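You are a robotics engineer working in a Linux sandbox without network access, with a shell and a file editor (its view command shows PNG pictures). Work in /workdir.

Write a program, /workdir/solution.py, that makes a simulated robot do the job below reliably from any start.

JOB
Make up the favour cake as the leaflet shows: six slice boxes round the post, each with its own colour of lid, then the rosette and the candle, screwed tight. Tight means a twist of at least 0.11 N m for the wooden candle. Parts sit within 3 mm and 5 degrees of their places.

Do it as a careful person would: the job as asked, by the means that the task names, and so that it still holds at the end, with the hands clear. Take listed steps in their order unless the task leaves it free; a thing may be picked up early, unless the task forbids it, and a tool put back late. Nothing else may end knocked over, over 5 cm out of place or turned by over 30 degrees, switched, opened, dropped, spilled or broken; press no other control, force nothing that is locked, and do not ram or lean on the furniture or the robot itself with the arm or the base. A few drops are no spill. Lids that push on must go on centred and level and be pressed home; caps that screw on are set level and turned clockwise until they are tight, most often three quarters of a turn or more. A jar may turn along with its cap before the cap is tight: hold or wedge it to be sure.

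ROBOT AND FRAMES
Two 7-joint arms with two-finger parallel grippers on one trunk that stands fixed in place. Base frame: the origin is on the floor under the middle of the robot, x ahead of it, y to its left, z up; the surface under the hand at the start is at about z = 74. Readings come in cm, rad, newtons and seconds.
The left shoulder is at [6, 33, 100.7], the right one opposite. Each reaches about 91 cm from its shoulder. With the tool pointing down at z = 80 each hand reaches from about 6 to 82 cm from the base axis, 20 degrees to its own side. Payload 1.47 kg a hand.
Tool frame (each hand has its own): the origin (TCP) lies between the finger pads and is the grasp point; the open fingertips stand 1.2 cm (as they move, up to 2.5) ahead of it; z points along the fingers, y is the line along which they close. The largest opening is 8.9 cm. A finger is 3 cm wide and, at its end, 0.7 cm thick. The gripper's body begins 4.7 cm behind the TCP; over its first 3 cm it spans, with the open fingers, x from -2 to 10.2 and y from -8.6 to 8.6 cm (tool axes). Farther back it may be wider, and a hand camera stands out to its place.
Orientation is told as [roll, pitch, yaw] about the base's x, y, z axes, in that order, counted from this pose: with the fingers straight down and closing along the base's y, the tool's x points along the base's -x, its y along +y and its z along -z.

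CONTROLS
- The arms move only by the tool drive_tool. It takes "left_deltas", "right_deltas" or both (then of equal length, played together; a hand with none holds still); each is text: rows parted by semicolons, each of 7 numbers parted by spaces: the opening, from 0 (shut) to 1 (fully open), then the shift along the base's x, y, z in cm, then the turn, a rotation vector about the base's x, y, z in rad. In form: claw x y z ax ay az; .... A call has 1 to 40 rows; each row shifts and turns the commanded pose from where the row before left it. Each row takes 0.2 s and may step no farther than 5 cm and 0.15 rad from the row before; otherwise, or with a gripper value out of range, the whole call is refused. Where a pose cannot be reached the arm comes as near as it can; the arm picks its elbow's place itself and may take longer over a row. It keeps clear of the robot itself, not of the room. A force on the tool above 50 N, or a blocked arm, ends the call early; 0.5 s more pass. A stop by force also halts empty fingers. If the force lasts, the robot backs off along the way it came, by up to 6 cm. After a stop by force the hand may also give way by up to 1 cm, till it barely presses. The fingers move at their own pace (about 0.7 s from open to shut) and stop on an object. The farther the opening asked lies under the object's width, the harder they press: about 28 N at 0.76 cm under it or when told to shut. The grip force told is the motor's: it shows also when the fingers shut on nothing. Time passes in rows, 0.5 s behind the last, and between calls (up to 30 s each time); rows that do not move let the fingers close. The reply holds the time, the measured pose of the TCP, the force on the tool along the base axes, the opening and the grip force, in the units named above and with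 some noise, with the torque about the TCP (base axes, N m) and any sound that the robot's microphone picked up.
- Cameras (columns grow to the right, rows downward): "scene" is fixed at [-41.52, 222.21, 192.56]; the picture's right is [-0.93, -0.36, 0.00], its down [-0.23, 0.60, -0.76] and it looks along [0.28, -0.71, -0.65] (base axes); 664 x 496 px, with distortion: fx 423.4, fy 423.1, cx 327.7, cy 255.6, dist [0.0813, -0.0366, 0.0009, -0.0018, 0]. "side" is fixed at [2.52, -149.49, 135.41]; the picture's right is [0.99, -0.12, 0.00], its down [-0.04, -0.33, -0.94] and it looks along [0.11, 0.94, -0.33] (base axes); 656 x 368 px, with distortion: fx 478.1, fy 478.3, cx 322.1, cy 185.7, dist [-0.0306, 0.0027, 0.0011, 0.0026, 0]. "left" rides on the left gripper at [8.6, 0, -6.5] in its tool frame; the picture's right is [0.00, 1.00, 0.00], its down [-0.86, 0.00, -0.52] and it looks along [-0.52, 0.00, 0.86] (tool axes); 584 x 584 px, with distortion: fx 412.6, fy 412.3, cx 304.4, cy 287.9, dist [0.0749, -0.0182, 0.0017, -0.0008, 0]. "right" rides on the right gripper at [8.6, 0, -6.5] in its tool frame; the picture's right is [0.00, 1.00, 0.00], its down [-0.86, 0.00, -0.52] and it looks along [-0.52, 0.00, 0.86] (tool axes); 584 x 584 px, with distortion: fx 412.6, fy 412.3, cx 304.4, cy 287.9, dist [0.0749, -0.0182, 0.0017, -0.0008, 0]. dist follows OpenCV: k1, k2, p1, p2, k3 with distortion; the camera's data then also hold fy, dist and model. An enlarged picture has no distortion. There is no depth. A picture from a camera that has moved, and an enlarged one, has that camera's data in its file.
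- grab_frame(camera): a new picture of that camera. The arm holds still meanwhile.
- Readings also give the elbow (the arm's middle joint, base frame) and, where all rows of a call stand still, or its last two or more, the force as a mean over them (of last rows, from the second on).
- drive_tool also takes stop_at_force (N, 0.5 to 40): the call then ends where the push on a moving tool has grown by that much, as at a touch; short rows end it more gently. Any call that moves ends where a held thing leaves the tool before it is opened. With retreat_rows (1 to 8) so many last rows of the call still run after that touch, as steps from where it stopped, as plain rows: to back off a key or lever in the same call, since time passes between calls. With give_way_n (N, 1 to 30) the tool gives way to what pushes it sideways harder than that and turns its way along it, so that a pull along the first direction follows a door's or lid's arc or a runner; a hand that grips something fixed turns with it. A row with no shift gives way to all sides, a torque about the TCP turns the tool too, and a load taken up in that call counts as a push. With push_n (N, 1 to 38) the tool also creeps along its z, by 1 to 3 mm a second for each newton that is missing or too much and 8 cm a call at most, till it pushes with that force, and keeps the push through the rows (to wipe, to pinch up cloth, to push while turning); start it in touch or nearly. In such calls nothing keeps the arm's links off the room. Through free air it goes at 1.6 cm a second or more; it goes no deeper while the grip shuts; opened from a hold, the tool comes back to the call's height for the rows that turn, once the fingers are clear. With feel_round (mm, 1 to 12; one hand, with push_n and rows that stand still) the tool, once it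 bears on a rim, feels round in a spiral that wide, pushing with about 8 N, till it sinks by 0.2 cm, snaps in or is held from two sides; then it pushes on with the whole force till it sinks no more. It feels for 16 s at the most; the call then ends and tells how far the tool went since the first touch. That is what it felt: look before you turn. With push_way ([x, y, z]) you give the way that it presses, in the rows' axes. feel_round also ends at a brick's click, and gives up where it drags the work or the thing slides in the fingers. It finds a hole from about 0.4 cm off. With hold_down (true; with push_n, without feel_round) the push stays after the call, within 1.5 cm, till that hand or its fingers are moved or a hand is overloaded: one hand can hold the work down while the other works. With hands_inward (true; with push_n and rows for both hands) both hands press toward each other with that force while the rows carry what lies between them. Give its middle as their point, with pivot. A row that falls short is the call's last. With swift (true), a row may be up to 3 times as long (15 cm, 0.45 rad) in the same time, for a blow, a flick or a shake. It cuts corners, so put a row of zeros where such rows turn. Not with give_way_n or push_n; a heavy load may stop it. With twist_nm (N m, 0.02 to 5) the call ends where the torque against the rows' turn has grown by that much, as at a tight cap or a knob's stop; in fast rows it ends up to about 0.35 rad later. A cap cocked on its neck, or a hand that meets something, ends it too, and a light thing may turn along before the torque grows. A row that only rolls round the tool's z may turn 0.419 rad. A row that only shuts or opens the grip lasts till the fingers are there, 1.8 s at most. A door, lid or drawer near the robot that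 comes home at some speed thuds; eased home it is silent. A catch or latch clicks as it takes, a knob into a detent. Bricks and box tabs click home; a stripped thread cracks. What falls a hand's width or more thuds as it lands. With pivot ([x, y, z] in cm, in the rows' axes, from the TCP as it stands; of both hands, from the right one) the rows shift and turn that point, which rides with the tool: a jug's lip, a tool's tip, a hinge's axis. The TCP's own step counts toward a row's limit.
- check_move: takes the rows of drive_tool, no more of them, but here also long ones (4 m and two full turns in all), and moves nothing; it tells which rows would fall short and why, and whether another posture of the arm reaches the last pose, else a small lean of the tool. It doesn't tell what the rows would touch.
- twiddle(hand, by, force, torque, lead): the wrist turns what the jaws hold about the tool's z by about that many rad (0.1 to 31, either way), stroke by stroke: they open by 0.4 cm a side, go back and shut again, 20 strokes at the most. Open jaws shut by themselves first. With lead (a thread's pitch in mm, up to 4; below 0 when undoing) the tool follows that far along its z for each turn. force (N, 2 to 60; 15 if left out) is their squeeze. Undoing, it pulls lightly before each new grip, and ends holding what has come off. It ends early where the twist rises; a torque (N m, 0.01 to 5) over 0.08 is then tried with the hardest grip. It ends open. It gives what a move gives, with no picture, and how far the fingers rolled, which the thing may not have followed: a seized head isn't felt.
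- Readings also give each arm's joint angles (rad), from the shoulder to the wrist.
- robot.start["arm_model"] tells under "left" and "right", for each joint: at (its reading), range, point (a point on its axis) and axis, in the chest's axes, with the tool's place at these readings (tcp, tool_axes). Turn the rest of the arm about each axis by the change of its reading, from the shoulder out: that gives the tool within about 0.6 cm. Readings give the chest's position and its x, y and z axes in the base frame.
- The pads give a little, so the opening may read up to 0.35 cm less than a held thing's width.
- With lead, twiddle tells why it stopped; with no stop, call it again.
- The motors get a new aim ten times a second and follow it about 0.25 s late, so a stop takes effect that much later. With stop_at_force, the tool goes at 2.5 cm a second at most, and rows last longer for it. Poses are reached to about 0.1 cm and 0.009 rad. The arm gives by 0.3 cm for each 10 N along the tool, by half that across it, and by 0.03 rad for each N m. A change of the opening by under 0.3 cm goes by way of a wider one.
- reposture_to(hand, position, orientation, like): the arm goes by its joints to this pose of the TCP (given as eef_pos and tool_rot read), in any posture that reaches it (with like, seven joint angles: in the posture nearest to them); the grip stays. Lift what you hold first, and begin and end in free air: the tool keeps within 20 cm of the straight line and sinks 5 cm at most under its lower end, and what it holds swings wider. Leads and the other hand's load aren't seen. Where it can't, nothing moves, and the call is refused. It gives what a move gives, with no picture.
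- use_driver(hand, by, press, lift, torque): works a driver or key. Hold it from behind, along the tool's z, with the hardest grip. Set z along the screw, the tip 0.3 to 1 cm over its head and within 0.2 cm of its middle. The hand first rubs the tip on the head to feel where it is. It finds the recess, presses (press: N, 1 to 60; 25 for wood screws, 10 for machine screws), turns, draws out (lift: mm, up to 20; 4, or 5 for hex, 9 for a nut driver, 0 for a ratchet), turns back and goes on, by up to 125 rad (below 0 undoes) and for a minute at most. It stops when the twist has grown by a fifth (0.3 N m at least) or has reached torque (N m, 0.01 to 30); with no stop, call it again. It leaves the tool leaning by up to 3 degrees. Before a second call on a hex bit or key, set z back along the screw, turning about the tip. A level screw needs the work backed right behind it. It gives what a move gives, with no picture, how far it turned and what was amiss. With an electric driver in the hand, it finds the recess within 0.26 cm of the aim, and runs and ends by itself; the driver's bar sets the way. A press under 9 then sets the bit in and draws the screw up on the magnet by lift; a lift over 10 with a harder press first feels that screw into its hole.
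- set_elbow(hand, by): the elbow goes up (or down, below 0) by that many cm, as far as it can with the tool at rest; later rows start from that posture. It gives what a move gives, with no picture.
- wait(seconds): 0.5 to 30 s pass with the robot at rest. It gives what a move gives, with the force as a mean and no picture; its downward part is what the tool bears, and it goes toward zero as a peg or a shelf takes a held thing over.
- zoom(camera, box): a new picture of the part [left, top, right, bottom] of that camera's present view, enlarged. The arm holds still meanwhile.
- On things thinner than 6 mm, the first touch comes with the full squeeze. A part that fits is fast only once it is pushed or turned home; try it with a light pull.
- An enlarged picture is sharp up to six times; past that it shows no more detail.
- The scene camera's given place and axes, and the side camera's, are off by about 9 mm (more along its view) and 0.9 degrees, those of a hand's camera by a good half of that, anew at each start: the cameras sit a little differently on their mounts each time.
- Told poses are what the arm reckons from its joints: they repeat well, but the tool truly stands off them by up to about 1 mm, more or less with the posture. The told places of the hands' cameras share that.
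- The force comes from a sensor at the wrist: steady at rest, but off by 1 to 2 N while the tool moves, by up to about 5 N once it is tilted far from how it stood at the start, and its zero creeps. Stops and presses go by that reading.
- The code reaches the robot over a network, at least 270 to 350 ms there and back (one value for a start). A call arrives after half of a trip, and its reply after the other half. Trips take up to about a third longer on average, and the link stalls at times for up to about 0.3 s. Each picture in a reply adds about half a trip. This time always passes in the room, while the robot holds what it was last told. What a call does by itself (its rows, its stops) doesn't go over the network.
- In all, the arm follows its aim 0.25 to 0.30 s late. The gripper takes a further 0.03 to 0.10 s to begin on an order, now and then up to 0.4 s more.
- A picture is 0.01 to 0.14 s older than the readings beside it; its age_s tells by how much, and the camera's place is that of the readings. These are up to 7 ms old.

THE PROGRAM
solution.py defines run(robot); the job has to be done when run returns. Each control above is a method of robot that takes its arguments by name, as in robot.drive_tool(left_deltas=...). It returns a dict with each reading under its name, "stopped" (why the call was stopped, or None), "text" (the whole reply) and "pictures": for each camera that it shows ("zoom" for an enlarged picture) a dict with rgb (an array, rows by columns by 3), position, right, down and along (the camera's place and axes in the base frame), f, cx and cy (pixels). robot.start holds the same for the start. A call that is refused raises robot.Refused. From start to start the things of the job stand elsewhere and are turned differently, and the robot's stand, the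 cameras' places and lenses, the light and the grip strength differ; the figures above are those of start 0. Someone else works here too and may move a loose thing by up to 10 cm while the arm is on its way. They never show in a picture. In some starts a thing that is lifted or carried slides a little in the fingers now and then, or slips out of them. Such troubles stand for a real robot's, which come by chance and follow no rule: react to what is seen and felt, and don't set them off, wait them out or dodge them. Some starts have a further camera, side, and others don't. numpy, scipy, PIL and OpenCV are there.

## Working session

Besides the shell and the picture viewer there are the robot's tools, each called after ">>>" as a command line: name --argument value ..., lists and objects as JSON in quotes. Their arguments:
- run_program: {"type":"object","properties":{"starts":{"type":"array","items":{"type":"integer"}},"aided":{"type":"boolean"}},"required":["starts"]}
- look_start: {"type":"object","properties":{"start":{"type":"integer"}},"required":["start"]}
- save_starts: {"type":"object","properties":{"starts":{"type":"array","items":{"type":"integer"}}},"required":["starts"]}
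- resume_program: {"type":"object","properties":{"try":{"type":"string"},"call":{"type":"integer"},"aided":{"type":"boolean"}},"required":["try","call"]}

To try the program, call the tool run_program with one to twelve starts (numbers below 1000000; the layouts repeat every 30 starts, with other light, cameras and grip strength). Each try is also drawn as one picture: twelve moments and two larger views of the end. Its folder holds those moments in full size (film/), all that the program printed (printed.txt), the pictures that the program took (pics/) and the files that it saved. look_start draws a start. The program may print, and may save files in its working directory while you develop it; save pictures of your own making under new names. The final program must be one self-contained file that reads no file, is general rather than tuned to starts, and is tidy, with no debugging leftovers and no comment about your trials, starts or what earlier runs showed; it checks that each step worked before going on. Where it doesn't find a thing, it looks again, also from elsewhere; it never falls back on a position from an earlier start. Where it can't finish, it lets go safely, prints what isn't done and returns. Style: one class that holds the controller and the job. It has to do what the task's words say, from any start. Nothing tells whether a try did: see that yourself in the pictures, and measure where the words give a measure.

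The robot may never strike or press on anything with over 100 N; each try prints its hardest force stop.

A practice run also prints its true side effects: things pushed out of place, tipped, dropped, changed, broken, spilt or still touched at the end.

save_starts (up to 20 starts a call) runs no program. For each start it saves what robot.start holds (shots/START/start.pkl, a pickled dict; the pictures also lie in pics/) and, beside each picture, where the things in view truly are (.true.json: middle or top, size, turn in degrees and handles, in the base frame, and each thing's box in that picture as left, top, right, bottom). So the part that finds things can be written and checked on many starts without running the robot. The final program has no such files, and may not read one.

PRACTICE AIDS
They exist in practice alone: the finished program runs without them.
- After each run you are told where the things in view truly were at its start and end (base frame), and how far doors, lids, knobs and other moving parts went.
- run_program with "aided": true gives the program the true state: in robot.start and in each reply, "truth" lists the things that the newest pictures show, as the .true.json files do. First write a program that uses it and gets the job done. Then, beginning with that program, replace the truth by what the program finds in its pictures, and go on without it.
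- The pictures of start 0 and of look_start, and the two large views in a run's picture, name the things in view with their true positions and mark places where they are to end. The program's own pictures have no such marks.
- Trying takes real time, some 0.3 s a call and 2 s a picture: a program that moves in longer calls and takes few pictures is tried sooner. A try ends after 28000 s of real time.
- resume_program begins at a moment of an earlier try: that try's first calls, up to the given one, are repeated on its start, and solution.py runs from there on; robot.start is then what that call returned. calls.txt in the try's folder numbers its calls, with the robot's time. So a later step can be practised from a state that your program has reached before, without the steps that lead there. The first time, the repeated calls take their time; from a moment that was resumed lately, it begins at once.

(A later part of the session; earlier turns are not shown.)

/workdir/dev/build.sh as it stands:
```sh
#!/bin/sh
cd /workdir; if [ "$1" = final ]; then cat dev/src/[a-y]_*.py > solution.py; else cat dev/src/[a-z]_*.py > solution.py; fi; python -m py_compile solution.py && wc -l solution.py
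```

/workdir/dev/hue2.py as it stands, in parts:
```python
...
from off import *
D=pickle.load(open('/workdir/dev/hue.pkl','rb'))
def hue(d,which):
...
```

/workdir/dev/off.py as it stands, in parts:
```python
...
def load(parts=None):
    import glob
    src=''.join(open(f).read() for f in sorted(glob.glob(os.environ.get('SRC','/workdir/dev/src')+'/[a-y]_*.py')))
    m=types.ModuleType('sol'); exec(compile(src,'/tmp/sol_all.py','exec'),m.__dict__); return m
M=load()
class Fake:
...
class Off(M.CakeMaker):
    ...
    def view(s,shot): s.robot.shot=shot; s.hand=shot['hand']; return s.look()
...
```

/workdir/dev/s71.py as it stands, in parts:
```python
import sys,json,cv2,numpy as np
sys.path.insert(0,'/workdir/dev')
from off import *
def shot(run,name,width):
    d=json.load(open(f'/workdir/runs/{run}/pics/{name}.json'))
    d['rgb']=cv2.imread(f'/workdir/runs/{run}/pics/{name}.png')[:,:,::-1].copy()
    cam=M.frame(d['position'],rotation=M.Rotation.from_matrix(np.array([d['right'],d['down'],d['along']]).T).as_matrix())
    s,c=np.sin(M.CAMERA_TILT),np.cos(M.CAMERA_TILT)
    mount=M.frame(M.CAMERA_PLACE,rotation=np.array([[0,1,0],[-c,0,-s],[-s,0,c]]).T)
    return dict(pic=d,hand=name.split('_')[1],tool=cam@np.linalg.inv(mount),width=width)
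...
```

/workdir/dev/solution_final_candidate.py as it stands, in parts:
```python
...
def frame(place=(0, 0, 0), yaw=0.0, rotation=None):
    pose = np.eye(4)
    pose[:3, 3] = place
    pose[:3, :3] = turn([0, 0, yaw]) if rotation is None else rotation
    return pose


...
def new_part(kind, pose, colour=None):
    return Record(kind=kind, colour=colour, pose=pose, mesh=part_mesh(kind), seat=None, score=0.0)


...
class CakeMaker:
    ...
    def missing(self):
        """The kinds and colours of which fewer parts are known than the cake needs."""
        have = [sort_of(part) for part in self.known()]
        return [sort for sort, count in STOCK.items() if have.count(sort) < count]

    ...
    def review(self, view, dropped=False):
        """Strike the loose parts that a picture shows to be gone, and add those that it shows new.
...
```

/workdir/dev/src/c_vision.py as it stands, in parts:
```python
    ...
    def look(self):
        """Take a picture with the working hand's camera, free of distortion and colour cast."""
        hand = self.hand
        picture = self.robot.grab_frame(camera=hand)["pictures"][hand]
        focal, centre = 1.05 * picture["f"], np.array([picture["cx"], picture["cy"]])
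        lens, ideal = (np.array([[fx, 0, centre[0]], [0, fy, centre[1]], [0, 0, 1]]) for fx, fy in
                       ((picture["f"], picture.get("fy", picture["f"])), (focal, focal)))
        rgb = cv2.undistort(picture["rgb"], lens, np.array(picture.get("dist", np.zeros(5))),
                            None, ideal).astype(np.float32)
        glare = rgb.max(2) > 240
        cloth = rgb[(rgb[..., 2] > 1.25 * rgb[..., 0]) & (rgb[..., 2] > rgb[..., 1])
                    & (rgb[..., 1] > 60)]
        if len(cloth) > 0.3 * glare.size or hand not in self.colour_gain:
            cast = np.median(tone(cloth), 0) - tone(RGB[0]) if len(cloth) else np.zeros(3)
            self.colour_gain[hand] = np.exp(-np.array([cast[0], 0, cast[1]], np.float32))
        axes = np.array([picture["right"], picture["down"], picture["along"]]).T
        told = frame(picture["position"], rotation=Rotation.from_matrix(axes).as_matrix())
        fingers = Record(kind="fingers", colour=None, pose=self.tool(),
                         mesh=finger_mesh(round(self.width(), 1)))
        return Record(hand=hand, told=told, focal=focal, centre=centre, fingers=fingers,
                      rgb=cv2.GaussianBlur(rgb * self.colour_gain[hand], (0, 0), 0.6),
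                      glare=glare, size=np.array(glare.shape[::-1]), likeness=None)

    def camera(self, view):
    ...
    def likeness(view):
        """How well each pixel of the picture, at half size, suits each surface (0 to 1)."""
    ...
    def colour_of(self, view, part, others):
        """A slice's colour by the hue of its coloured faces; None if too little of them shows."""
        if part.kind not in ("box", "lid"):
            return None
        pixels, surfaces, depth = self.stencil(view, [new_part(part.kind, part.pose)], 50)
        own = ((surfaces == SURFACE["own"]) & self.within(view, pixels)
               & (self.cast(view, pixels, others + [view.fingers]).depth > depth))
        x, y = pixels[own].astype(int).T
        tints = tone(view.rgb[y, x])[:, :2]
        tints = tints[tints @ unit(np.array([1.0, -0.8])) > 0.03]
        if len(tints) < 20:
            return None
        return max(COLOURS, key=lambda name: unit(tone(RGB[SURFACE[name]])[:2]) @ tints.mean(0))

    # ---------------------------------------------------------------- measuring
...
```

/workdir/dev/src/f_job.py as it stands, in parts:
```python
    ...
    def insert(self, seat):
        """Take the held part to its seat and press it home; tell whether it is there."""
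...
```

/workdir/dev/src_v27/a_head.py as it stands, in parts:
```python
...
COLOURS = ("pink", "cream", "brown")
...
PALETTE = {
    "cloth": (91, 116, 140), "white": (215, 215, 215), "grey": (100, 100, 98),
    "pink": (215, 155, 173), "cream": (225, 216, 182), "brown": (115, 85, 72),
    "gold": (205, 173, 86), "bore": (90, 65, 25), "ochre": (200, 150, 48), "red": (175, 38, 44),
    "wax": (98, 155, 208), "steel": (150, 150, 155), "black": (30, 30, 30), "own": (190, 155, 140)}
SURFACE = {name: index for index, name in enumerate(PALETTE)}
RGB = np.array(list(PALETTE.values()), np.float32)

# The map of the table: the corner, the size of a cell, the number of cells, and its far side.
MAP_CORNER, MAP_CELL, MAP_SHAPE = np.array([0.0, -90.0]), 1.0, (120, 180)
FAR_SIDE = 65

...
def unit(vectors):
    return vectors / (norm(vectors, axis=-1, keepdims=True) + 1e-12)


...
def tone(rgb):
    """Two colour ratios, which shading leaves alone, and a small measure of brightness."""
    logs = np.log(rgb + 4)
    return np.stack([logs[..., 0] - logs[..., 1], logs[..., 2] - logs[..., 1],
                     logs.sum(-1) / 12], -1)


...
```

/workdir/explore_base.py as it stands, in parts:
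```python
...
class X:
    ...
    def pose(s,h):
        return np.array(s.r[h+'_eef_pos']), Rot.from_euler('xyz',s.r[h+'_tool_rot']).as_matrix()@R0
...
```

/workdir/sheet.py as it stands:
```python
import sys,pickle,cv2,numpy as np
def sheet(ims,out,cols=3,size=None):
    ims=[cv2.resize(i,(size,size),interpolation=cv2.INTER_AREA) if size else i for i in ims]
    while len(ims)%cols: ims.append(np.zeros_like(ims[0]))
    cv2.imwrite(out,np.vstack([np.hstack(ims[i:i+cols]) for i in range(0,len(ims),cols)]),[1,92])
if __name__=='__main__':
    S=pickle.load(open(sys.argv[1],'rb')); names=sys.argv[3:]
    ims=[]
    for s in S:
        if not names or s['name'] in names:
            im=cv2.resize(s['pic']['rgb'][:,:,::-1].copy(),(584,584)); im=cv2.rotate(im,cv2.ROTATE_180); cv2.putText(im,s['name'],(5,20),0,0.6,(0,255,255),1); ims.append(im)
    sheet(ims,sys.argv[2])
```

View /workdir/view/hue.png

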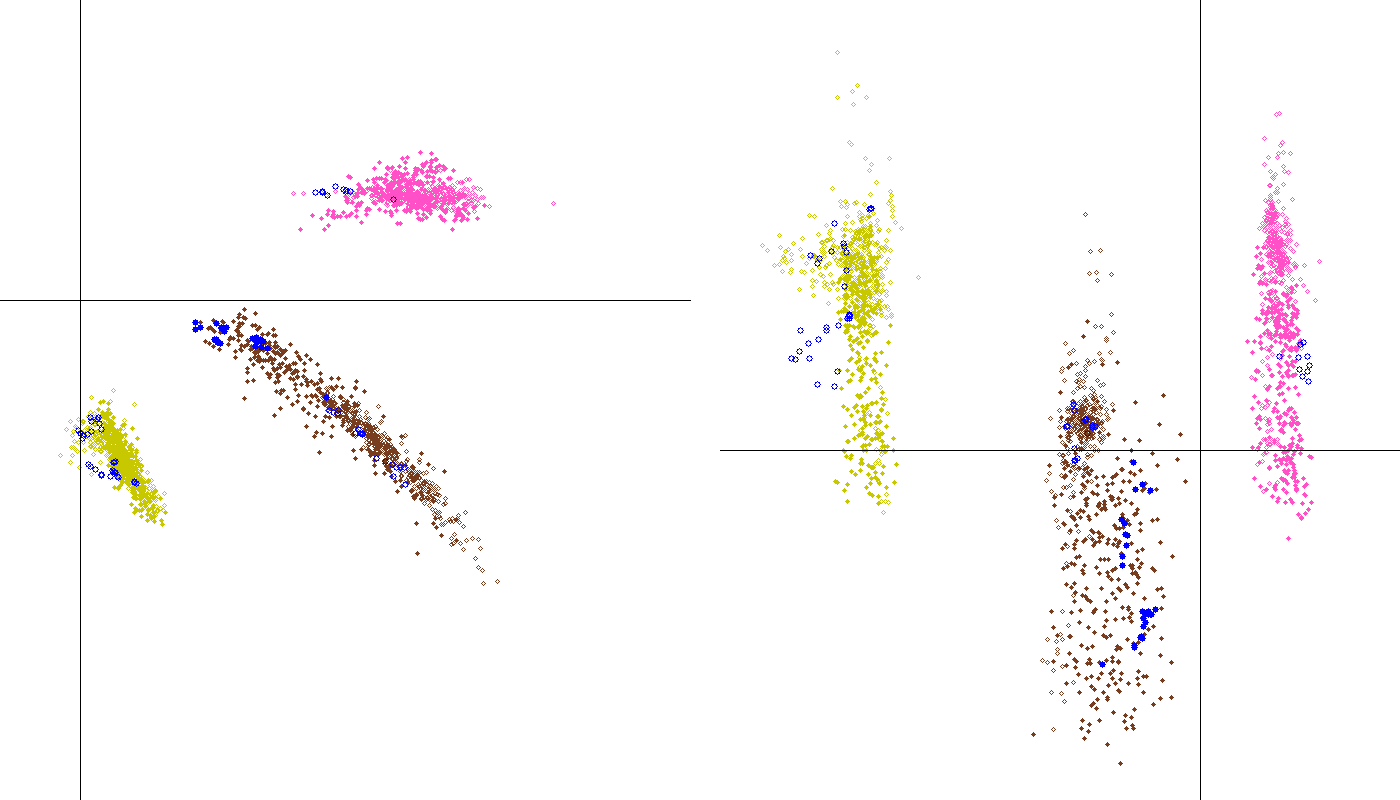

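```bash
cd /workdir && cp -r dev/src dev/src_v28 && python - <<'E'
def sub(p,a,b):
    s=open(p).read(); assert s.count(a)==1,(p,a,s.count(a)); open(p,'w').write(s.replace(a,b))
import glob
V='dev/src/c_vision.py'
if 'glare = rgb.max(2) > 240' not in open(V).read():
    L=[f for f in glob.glob('dev/src/*.py') if 'glare = rgb.max(2) > 240' in open(f).read()][0]
else: L=V
sub(L,'''                    & (rgb[..., 1] > 60)]
        if len(cloth) > 0.3 * glare.size or hand not in self.colour_gain:
''','''                    & (rgb[..., 1] > 60) & ~glare]
        if len(cloth) > 0.3 * (~glare).sum() or hand not in self.colour_gain:
''')
sub(L,'''np.array([cast[0], 0, cast[1]], np.float32))
''','''np.array([cast[0], 0, cast[1]], np.float32))
        rgb *= self.colour_gain[hand]
        # Overexposed cloth gets its green and blue back from its red, which is the last to clip.
        washed = glare & (rgb[..., 2] > 1.12 * rgb[..., 0])
        rgb[washed] = np.maximum(rgb[washed], rgb[washed][:, :1] * RGB[0] / RGB[0, 0])
''')
sub(L,'''                      rgb=cv2.GaussianBlur(rgb * self.colour_gain[hand], (0, 0), 0.6),
                      glare=glare, size=np.array(glare.shape[::-1]), likeness=None)
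''','''                      rgb=cv2.GaussianBlur(rgb, (0, 0), 0.6), glare=glare & ~washed,
                      size=np.array(glare.shape[::-1]), likeness=None)
''')
sub(V,'''        return max(COLOURS, key=lambda name: unit(tone(RGB[SURFACE[name]])[:2]) @ tints.mean(0))
''','''        hues = unit(tone(RGB[[SURFACE[name] for name in COLOURS]])[:, :2] - SHEEN)
        return COLOURS[np.argmax(hues @ (tints.mean(0) - SHEEN))]
''')
sub('dev/src/a_head.py','''RGB = np.array(list(PALETTE.values()), np.float32)
''','''RGB = np.array(list(PALETTE.values()), np.float32)

# The bluish tone that a colour fades to on a wall seen edge on; hues are counted from it.
SHEEN = np.array([0, 0.06])
''')
E
diff -r dev/src_v28 dev/src; echo '--- new code on the start-71 pictures'; python dev/s71.py | head -11
cat > dev/hue3.py <<'E'
import sys
sys.path.insert(0,'/workdir/dev')
from off import *
D=pickle.load(open('/workdir/dev/hue.pkl','rb'))
for name,S,w in (('old',np.zeros(2),0),('new',M.SHEEN,1)):
    H=M.unit(M.tone(M.RGB[[M.SURFACE[c] for c in M.COLOURS]])[:,:2]-S); m=[]
    for d in D:
        cast=d['G'][w][1]; t=M.tone(d['own']*np.exp(-np.array([cast[0],0,cast[1]])))[:,:2]; t=t[t@M.unit(np.array([1,-.8]))>.03]
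        if len(t)<20: continue
        k=M.COLOURS.index(d['colour']); m.append(min(M.unit(H[k]-H[o])@(t.mean(0)-S) for o in range(3) if o!=k))
    m=np.array(m); print(name,'n',len(m),'wrong',(m<0).sum(),'margin percentiles 0/0.1/1/10',np.percentile(m,[0,.1,1,10]).round(3))
E
python dev/hue3.py
```

```text
diff -r dev/src_v28/a_head.py dev/src/a_head.py
79a80,82
> # The bluish tone that a colour fades to on a wall seen edge on; hues are counted from it.
> SHEEN = np.array([0, 0.06])
> 
diff -r dev/src_v28/c_vision.py dev/src/c_vision.py
14,15c14,15
<                     & (rgb[..., 1] > 60)]
<         if len(cloth) > 0.3 * glare.size or hand not in self.colour_gain:
---
>                     & (rgb[..., 1] > 60) & ~glare]
>         if len(cloth) > 0.3 * (~glare).sum() or hand not in self.colour_gain:
17a18,21
>         rgb *= self.colour_gain[hand]
>         # Overexposed cloth gets its green and blue back from its red, which is the last to clip.
>         washed = glare & (rgb[..., 2] > 1.12 * rgb[..., 0])
>         rgb[washed] = np.maximum(rgb[washed], rgb[washed][:, :1] * RGB[0] / RGB[0, 0])
23,24c27,28
<                       rgb=cv2.GaussianBlur(rgb * self.colour_gain[hand], (0, 0), 0.6),
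<                       glare=glare, size=np.array(glare.shape[::-1]), likeness=None)
---
>                       rgb=cv2.GaussianBlur(rgb, (0, 0), 0.6), glare=glare & ~washed,
>                       size=np.array(glare.shape[::-1]), likeness=None)
139c143,144
<         return max(COLOURS, key=lambda name: unit(tone(RGB[SURFACE[name]])[:2]) @ tints.mean(0))
---
>         hues = unit(tone(RGB[[SURFACE[name] for name in COLOURS]])[:, :2] - SHEEN)
>         return COLOURS[np.argmax(hues @ (tints.mean(0) - SHEEN))]
--- new code on the start-71 pictures
007 support 0.71 suits 0.72 score 0.71 brown gain [0.97 1.   1.02] tint [ 0.12 -0.04] hue -17 glare 0.05 rgb [138. 125. 125.]
011 support 0.48 suits 0.73 score 0.59 brown gain [0.98 1.   1.01] tint [ 0.16 -0.04] hue -13 glare 0.02 rgb [89. 77. 79.]
183 support 0.72 suits 0.72 score 0.72 brown gain [0.97 1.   1.02] tint [ 0.13 -0.04] hue -17 glare 0.05 rgb [126. 113. 110.]
186 support 0.51 suits 0.72 score 0.61 brown gain [0.98 1.   1.02] tint [ 0.16 -0.04] hue -13 glare 0.02 rgb [90. 79. 80.]
201 support 0.51 suits 0.72 score 0.61 brown gain [0.98 1.   1.02] tint [ 0.16 -0.04] hue -13 glare 0.01 rgb [89. 80. 80.]
206 support 0.71 suits 0.72 score 0.72 brown gain [0.97 1.   1.02] tint [ 0.13 -0.03] hue -11 glare 0.03 rgb [94. 84. 85.]
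212 support 0.66 suits 0.70 score 0.68 brown gain [0.97 1.   1.02] tint [ 0.13 -0.03] hue -11 glare 0.04 rgb [103.  92.  93.]
273 support 0.68 suits 0.71 score 0.70 brown gain [0.97 1.   1.02] tint [ 0.13 -0.03] hue -12 glare 0.03 rgb [94. 83. 84.]
279 support 0.68 suits 0.71 score 0.69 brown gain [0.97 1.   1.02] tint [ 0.13 -0.03] hue -12 glare 0.03 rgb [101.  90.  91.]
284 support 0.69 suits 0.71 score 0.70 brown gain [0.97 1.   1.02] tint [ 0.13 -0.03] hue -12 glare 0.03 rgb [98. 87. 88.]
340 support 0.63 suits 0.69 score 0.66 brown gain [0.96 1.   1.02] tint [ 0.13 -0.02] hue -10 glare 0.05 rgb [111. 100. 102.]
old n 2230 wrong 23 margin percentiles 0/0.1/1/10 [-0.046 -0.044 -0.001  0.046]
new n 2230 wrong 0 margin percentiles 0/0.1/1/10 [0.03  0.035 0.046 0.067]
```

```bash
cd /workdir && cat > dev/s71c.py <<'E'
import sys,glob,os
sys.path.insert(0,'/workdir/dev')
from off import *
from s71 import shot
j=Off(Fake()); j.cake=[M.new_part('board',M.frame((58,3.5,74),np.radians(-90)))]; j.cake[0].seat=np.eye(4)
ims=[]
for n in '007_left 011_left 013_left 016_left 018_left 020_left 024_right 027_right 031_right 033_right 036_right 038_right'.split():
    v=j.view(shot('034_start71',n,8.9)); j.review(v)
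    if n in('011_left','013_left','018_left'): ims.append(cv2.cvtColor((255*j.likeness(v)[...,0]).astype(np.uint8),cv2.COLOR_GRAY2BGR))
for p in sorted(j.loose,key=lambda p:p.pose[1,3]): print(p.kind,p.colour,p.pose[:2,3].round(0),'%.2f'%p.score,end=' | ')
print('\nmissing',j.missing())
h=cv2.resize(cv2.cvtColor((j.heights*9).astype(np.uint8),cv2.COLOR_GRAY2BGR),(438,292),interpolation=0)
cv2.imwrite(sys.argv[1],np.hstack(ims+[h]))
E
SRC=/workdir/dev/src_v28 python dev/s71c.py view/a.png; python dev/s71c.py view/b.png; python -c "
import cv2,numpy as np
cv2.imwrite('view/s71_cloth.png',np.vstack([cv2.imread('view/a.png'),cv2.imread('view/b.png')]))"
```

```text
lid pink [ 75. -48.] 0.95 | lid cream [ 50. -44.] 0.84 | candle None [ 50. -35.] 0.74 | box pink [ 69. -28.] 0.69 | box cream [ 30. -21.] 0.84 | box pink [ 44. -19.] 0.83 | box cream [ 64. -13.] 0.79 | rosette None [71. 18.] 0.77 | lid pink [60. 21.] 0.68 | lid brown [80. 31.] 0.78 | box brown [64. 34.] 0.63 | lid cream [50. 36.] 0.69 | lid brown [79. 45.] 0.80 | 
missing [('box', 'brown')]
lid pink [ 75. -48.] 0.95 | lid cream [ 50. -44.] 0.84 | candle None [ 50. -35.] 0.73 | box pink [ 69. -28.] 0.69 | box cream [ 30. -21.] 0.84 | box pink [ 44. -19.] 0.83 | box cream [ 64. -13.] 0.79 | rosette None [71. 18.] 0.77 | lid pink [60. 21.] 0.69 | lid brown [80. 31.] 0.78 | box brown [64. 35.] 0.72 | lid cream [50. 36.] 0.72 | lid brown [79. 45.] 0.68 | box brown [50. 49.] 0.65 | 
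missing []
```

View /workdir/view/s71_cloth.png

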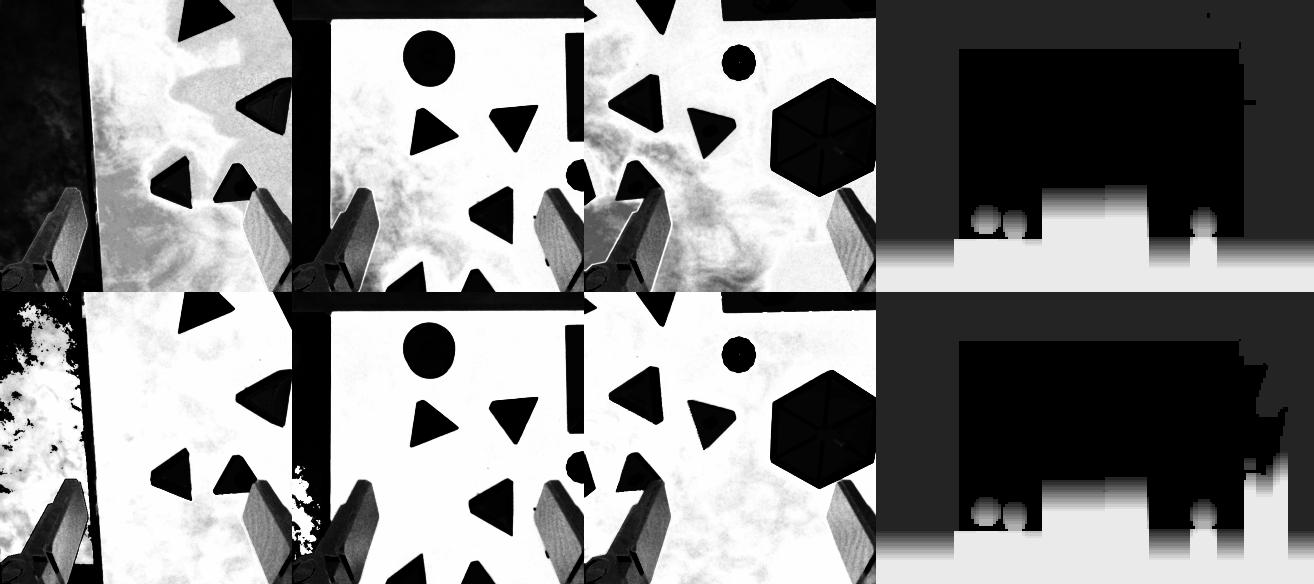

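```bash
cd /workdir && python - <<'E'
def sub(p,a,b):
    s=open(p).read(); assert s.count(a)==1,(p,a,s.count(a)); open(p,'w').write(s.replace(a,b))
V='dev/src/c_vision.py'
sub(V,"        glare = rgb.max(2) > 240\n","        glare, washed = rgb.max(2) > 240, rgb[..., 2] > 240\n")
sub(V,"        washed = glare & (rgb[..., 2] > 1.12 * rgb[..., 0])\n","        washed &= rgb[..., 2] > 1.12 * rgb[..., 0]\n")
E
sed -n 3,30p dev/src/c_vision.py; python dev/s71.py | head -11 | cut -c1-60; python dev/s71c.py view/b.png; python -c "
import cv2,numpy as np
cv2.imwrite('view/s71_cloth2.png',np.vstack([cv2.imread('view/a.png'),cv2.imread('view/b.png')]))"; cat dev/regress.py
```

```text
    def look(self):
        """Take a picture with the working hand's camera, free of distortion and colour cast."""
        hand = self.hand
        picture = self.robot.grab_frame(camera=hand)["pictures"][hand]
        focal, centre = 1.05 * picture["f"], np.array([picture["cx"], picture["cy"]])
        lens, ideal = (np.array([[fx, 0, centre[0]], [0, fy, centre[1]], [0, 0, 1]]) for fx, fy in
                       ((picture["f"], picture.get("fy", picture["f"])), (focal, focal)))
        rgb = cv2.undistort(picture["rgb"], lens, np.array(picture.get("dist", np.zeros(5))),
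                            None, ideal).astype(np.float32)
        glare, washed = rgb.max(2) > 240, rgb[..., 2] > 240
        cloth = rgb[(rgb[..., 2] > 1.25 * rgb[..., 0]) & (rgb[..., 2] > rgb[..., 1])
                    & (rgb[..., 1] > 60) & ~glare]
        if len(cloth) > 0.3 * (~glare).sum() or hand not in self.colour_gain:
            cast = np.median(tone(cloth), 0) - tone(RGB[0]) if len(cloth) else np.zeros(3)
            self.colour_gain[hand] = np.exp(-np.array([cast[0], 0, cast[1]], np.float32))
        rgb *= self.colour_gain[hand]
        # Overexposed cloth gets its green and blue back from its red, which is the last to clip.
        washed &= rgb[..., 2] > 1.12 * rgb[..., 0]
        rgb[washed] = np.maximum(rgb[washed], rgb[washed][:, :1] * RGB[0] / RGB[0, 0])
        axes = np.array([picture["right"], picture["down"], picture["along"]]).T
        told = frame(picture["position"], rotation=Rotation.from_matrix(axes).as_matrix())
        fingers = Record(kind="fingers", colour=None, pose=self.tool(),
                         mesh=finger_mesh(round(self.width(), 1)))
        return Record(hand=hand, told=told, focal=focal, centre=centre, fingers=fingers,
                      rgb=cv2.GaussianBlur(rgb, (0, 0), 0.6), glare=glare & ~washed,
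                      size=np.array(glare.shape[::-1]), likeness=None)

    def camera(self, view):
007 support 0.71 suits 0.72 score 0.71 brown gain [0.97 1.  
011 support 0.48 suits 0.73 score 0.59 brown gain [0.98 1.  
183 support 0.72 suits 0.72 score 0.72 brown gain [0.97 1.  
186 support 0.51 suits 0.72 score 0.61 brown gain [0.98 1.  
201 support 0.51 suits 0.72 score 0.61 brown gain [0.98 1.  
206 support 0.71 suits 0.72 score 0.72 brown gain [0.97 1.  
212 support 0.66 suits 0.70 score 0.68 brown gain [0.97 1.  
273 support 0.68 suits 0.71 score 0.70 brown gain [0.97 1.  
279 support 0.68 suits 0.71 score 0.69 brown gain [0.97 1.  
284 support 0.69 suits 0.71 score 0.70 brown gain [0.97 1.  
340 support 0.63 suits 0.69 score 0.66 brown gain [0.96 1.  
lid pink [ 75. -48.] 0.95 | lid cream [ 50. -44.] 0.84 | candle None [ 50. -35.] 0.73 | box pink [ 69. -28.] 0.69 | box cream [ 30. -21.] 0.84 | box pink [ 44. -19.] 0.83 | box cream [ 64. -13.] 0.79 | rosette None [71. 18.] 0.77 | lid pink [60. 21.] 0.69 | lid brown [80. 31.] 0.78 | box brown [64. 35.] 0.72 | lid cream [50. 36.] 0.72 | lid brown [79. 45.] 0.68 | box brown [50. 49.] 0.65 | 
missing []
import sys; sys.path.insert(0,'/workdir/dev')
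from off import *
from numpy.linalg import inv,norm
from collections import defaultdict
rng=np.random.default_rng(1); out=defaultdict(list)
def tpose(e,p):
    c=[x for x in e['truth'] if x['name'].split()[-1]==p.kind]
    if not c: return None
    x=min(c,key=lambda x:norm(np.array(x['centre'])-M.middle(p)))
    if x['tilt']>1.5 or norm(np.array(x['centre'])-M.middle(p))>1: return None
    yaw=np.radians(x['yaw'])
    if p.kind=='board': yaw=M.heading(p.pose)+(yaw-M.heading(p.pose)+np.pi/6)%(np.pi/3)-np.pi/6
    if p.kind in('rosette','candle'): yaw=M.heading(p.pose)
    return M.frame(x['centre'],yaw)@M.frame(-p.mesh.centre)
for run in sys.argv[1:]:
    j,L=restore(run,0)
    for i,e in enumerate(L['log']):
        if not e['truth'] or e['name'] not in('pick','line_up','insert','attempt','settle','views_of'): continue
        v,e=shot_view(j,L,i); p=j.held
        def rec(key,T,pose,f):
            er=M.twist_of(inv(T)@pose); out[key].append((norm(er[:2]),abs(er[2]),np.degrees(norm(er[3:5] if key.split()[-1] in('rosette','candle') else er[3:])),f.support,f.score,run,i))
        if p and (T:=tpose(e,p)) is not None:
            pads=j.tool()@M.frame((0,0,M.fingertip(j.width())-0.7))
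            p.pose=pads@M.pose_of(rng.standard_normal(6)*[0.08,0,0.15,0,0.05,0.01])@inv(pads)@T; j.grasp=inv(p.pose)@j.tool()
            fs=[]; inner=j.fit; j.fit=lambda *a:(fs.append(inner(*a)),fs[-1])[1]; j.measure_held(v); del j.fit
            rec('held '+p.kind,T,p.pose,max(fs,key=lambda f:f.support))
        if e['name']!='pick' and (T:=tpose(e,j.cake[0])) is not None:
            j.move_cake(T@M.frame((*rng.standard_normal(2)*0.2,0),rng.standard_normal()*0.015)@inv(j.cake[0].pose))
            f=j.fit_resting(v,j.cake,j.known(*j.cake),0.3,0.03); j.move_cake(f.motion); T[2,3]=74; rec('cake',T,j.cake[0].pose,f)
        if e['name'] in('attempt','settle'):
            q=min(j.loose,key=lambda q:norm(M.middle(q)-j.tool()[:3,3]))
            if (T:=tpose(e,q)) is not None:
                q.pose=T; f=j.fit(v,[q],j.known(q),q.pose,(0.15,0.15,0.2,0.03,0.03,0.04)); rec('settle '+q.kind,T,f.motion@T,f)
        if e['name']=='pick' and not p:
            q=min(j.loose,key=lambda q:norm(M.middle(q)-j.tool()[:3,3]))
            if (T:=tpose(e,q)) is not None:
                f=j.fit_loose(v,q,j.known(q),0.3,0.06); rec('loose '+q.kind,T,f.motion@q.pose,f)
for k,r in sorted(out.items()):
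    a=np.array([x[:5] for x in r]); w=r[int(np.argmax(a[:,0]+a[:,1]/2+a[:,2]/15))]
    print('%-15s n=%3d xy %s z %s ang %s score %s worst %s'%(k,len(a),*[np.percentile(a[:,c],[50,90,100]).round(2) for c in range(3)],np.percentile(a[:,4],[0,10,50]).round(2),w[5:]))
```

View /workdir/view/s71_cloth2.png

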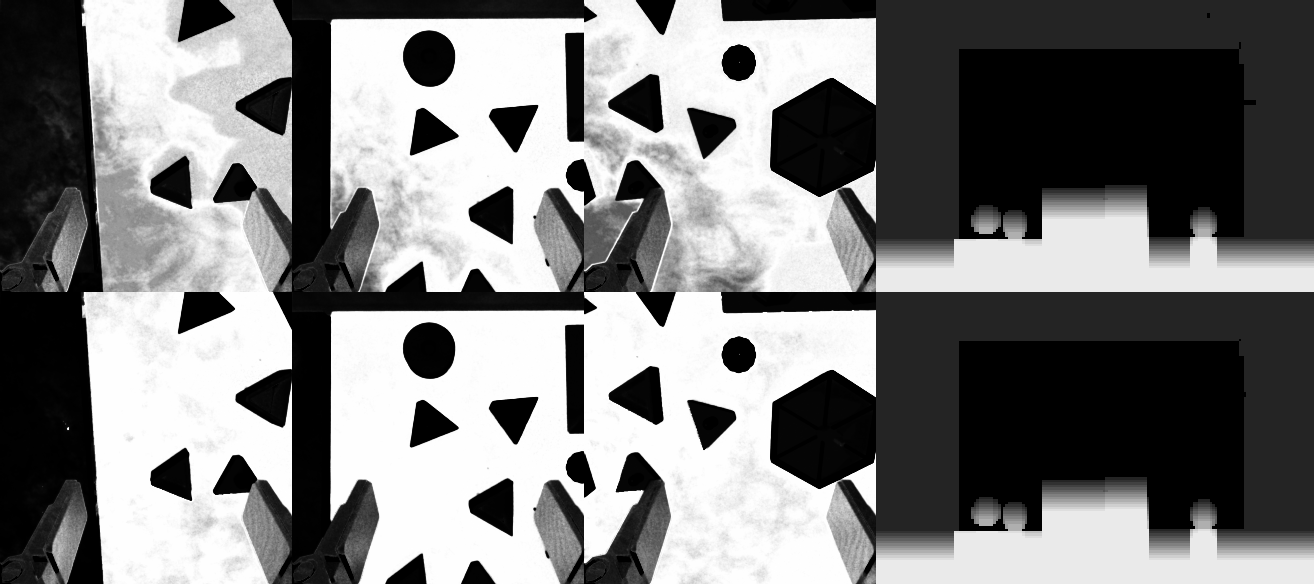

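```bash
cd /workdir && sh dev/build.sh final && awk 'length>100' solution.py; python dev/unused.py; md5sum solution.py
```

```text
1572 solution.py
unused def __init__
unknown attrs set()
53e283bbcbf416f4dcfb051f73c78f7e  solution.py
```

>>> run_program --starts '[71]' --aided false

```text
start 71: the program ran to its end; ended at 849 s after 350 calls; force stops 0; side effects: none; picture: runs/035_start71/film.png
truly, at the start (base frame, cm): cake board middle [58.0, 3.5, 78.0], turned -90.0 degrees; pink slice box middle [68.6, -28.3, 76.2], turned -163.0 degrees; pink slice lid middle [60.0, 22.4, 75.6], turned 105.0 degrees; cream slice box middle [29.9, -20.7, 76.2], turned 54.0 degrees; cream slice lid middle [50.5, 37.1, 75.6], turned -174.0 degrees; brown slice box middle [64.3, 35.1, 76.2], turned -90.0 degrees; brown slice lid middle [79.1, 45.9, 75.6], turned -158.0 degrees; pink slice box middle [44.3, -18.4, 76.2], turned 112.0 degrees; pink slice lid middle [74.6, -47.7, 75.6], turned -40.0 degrees; cream slice box middle [63.9, -12.8, 76.2], turned -58.0 degrees; cream slice lid middle [49.6, -43.5, 75.6], turned 105.0 degrees; brown slice box middle [50.5, 49.7, 76.2], turned -83.0 degrees; brown slice lid middle [80.4, 31.6, 75.6], turned -115.0 degrees; gold rosette middle [70.8, 18.4, 74.7], turned 59.0 degrees; wooden candle middle [49.3, -34.9, 77.3], turned -124.0 degrees
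truly, at the end (base frame, cm): cake board middle [58.1, 3.5, 78.0], turned -92.0 degrees; pink slice box middle [58.3, 8.3, 77.0], turned 87.0 degrees; pink slice lid middle [57.9, -1.2, 79.8], turned -92.0 degrees; cream slice box middle [54.1, 6.1, 77.0], turned 148.0 degrees; cream slice lid middle [62.0, 0.9, 79.8], turned -32.0 degrees; brown slice box middle [62.3, 5.7, 77.0], turned 28.0 degrees; brown slice lid middle [62.4, 5.7, 79.8], turned 28.0 degrees; pink slice box middle [57.9, -1.2, 77.0], turned -92.0 degrees; pink slice lid middle [58.3, 8.3, 79.8], turned 88.0 degrees; cream slice box middle [62.1, 1.0, 77.0], turned -32.0 degrees; cream slice lid middle [54.1, 6.1, 79.8], turned 147.0 degrees; brown slice box middle [53.9, 1.4, 77.0], turned -152.0 degrees; brown slice lid middle [54.0, 1.3, 79.8], turned -152.0 degrees; gold rosette middle [58.0, 3.6, 80.4], turned 60.0 degrees; wooden candle middle [58.1, 3.5, 84.4], turned -135.0 degrees; number ten box middle [50.5, -78.5, 76.5], turned -82.0 degrees
The cake is made up.
```

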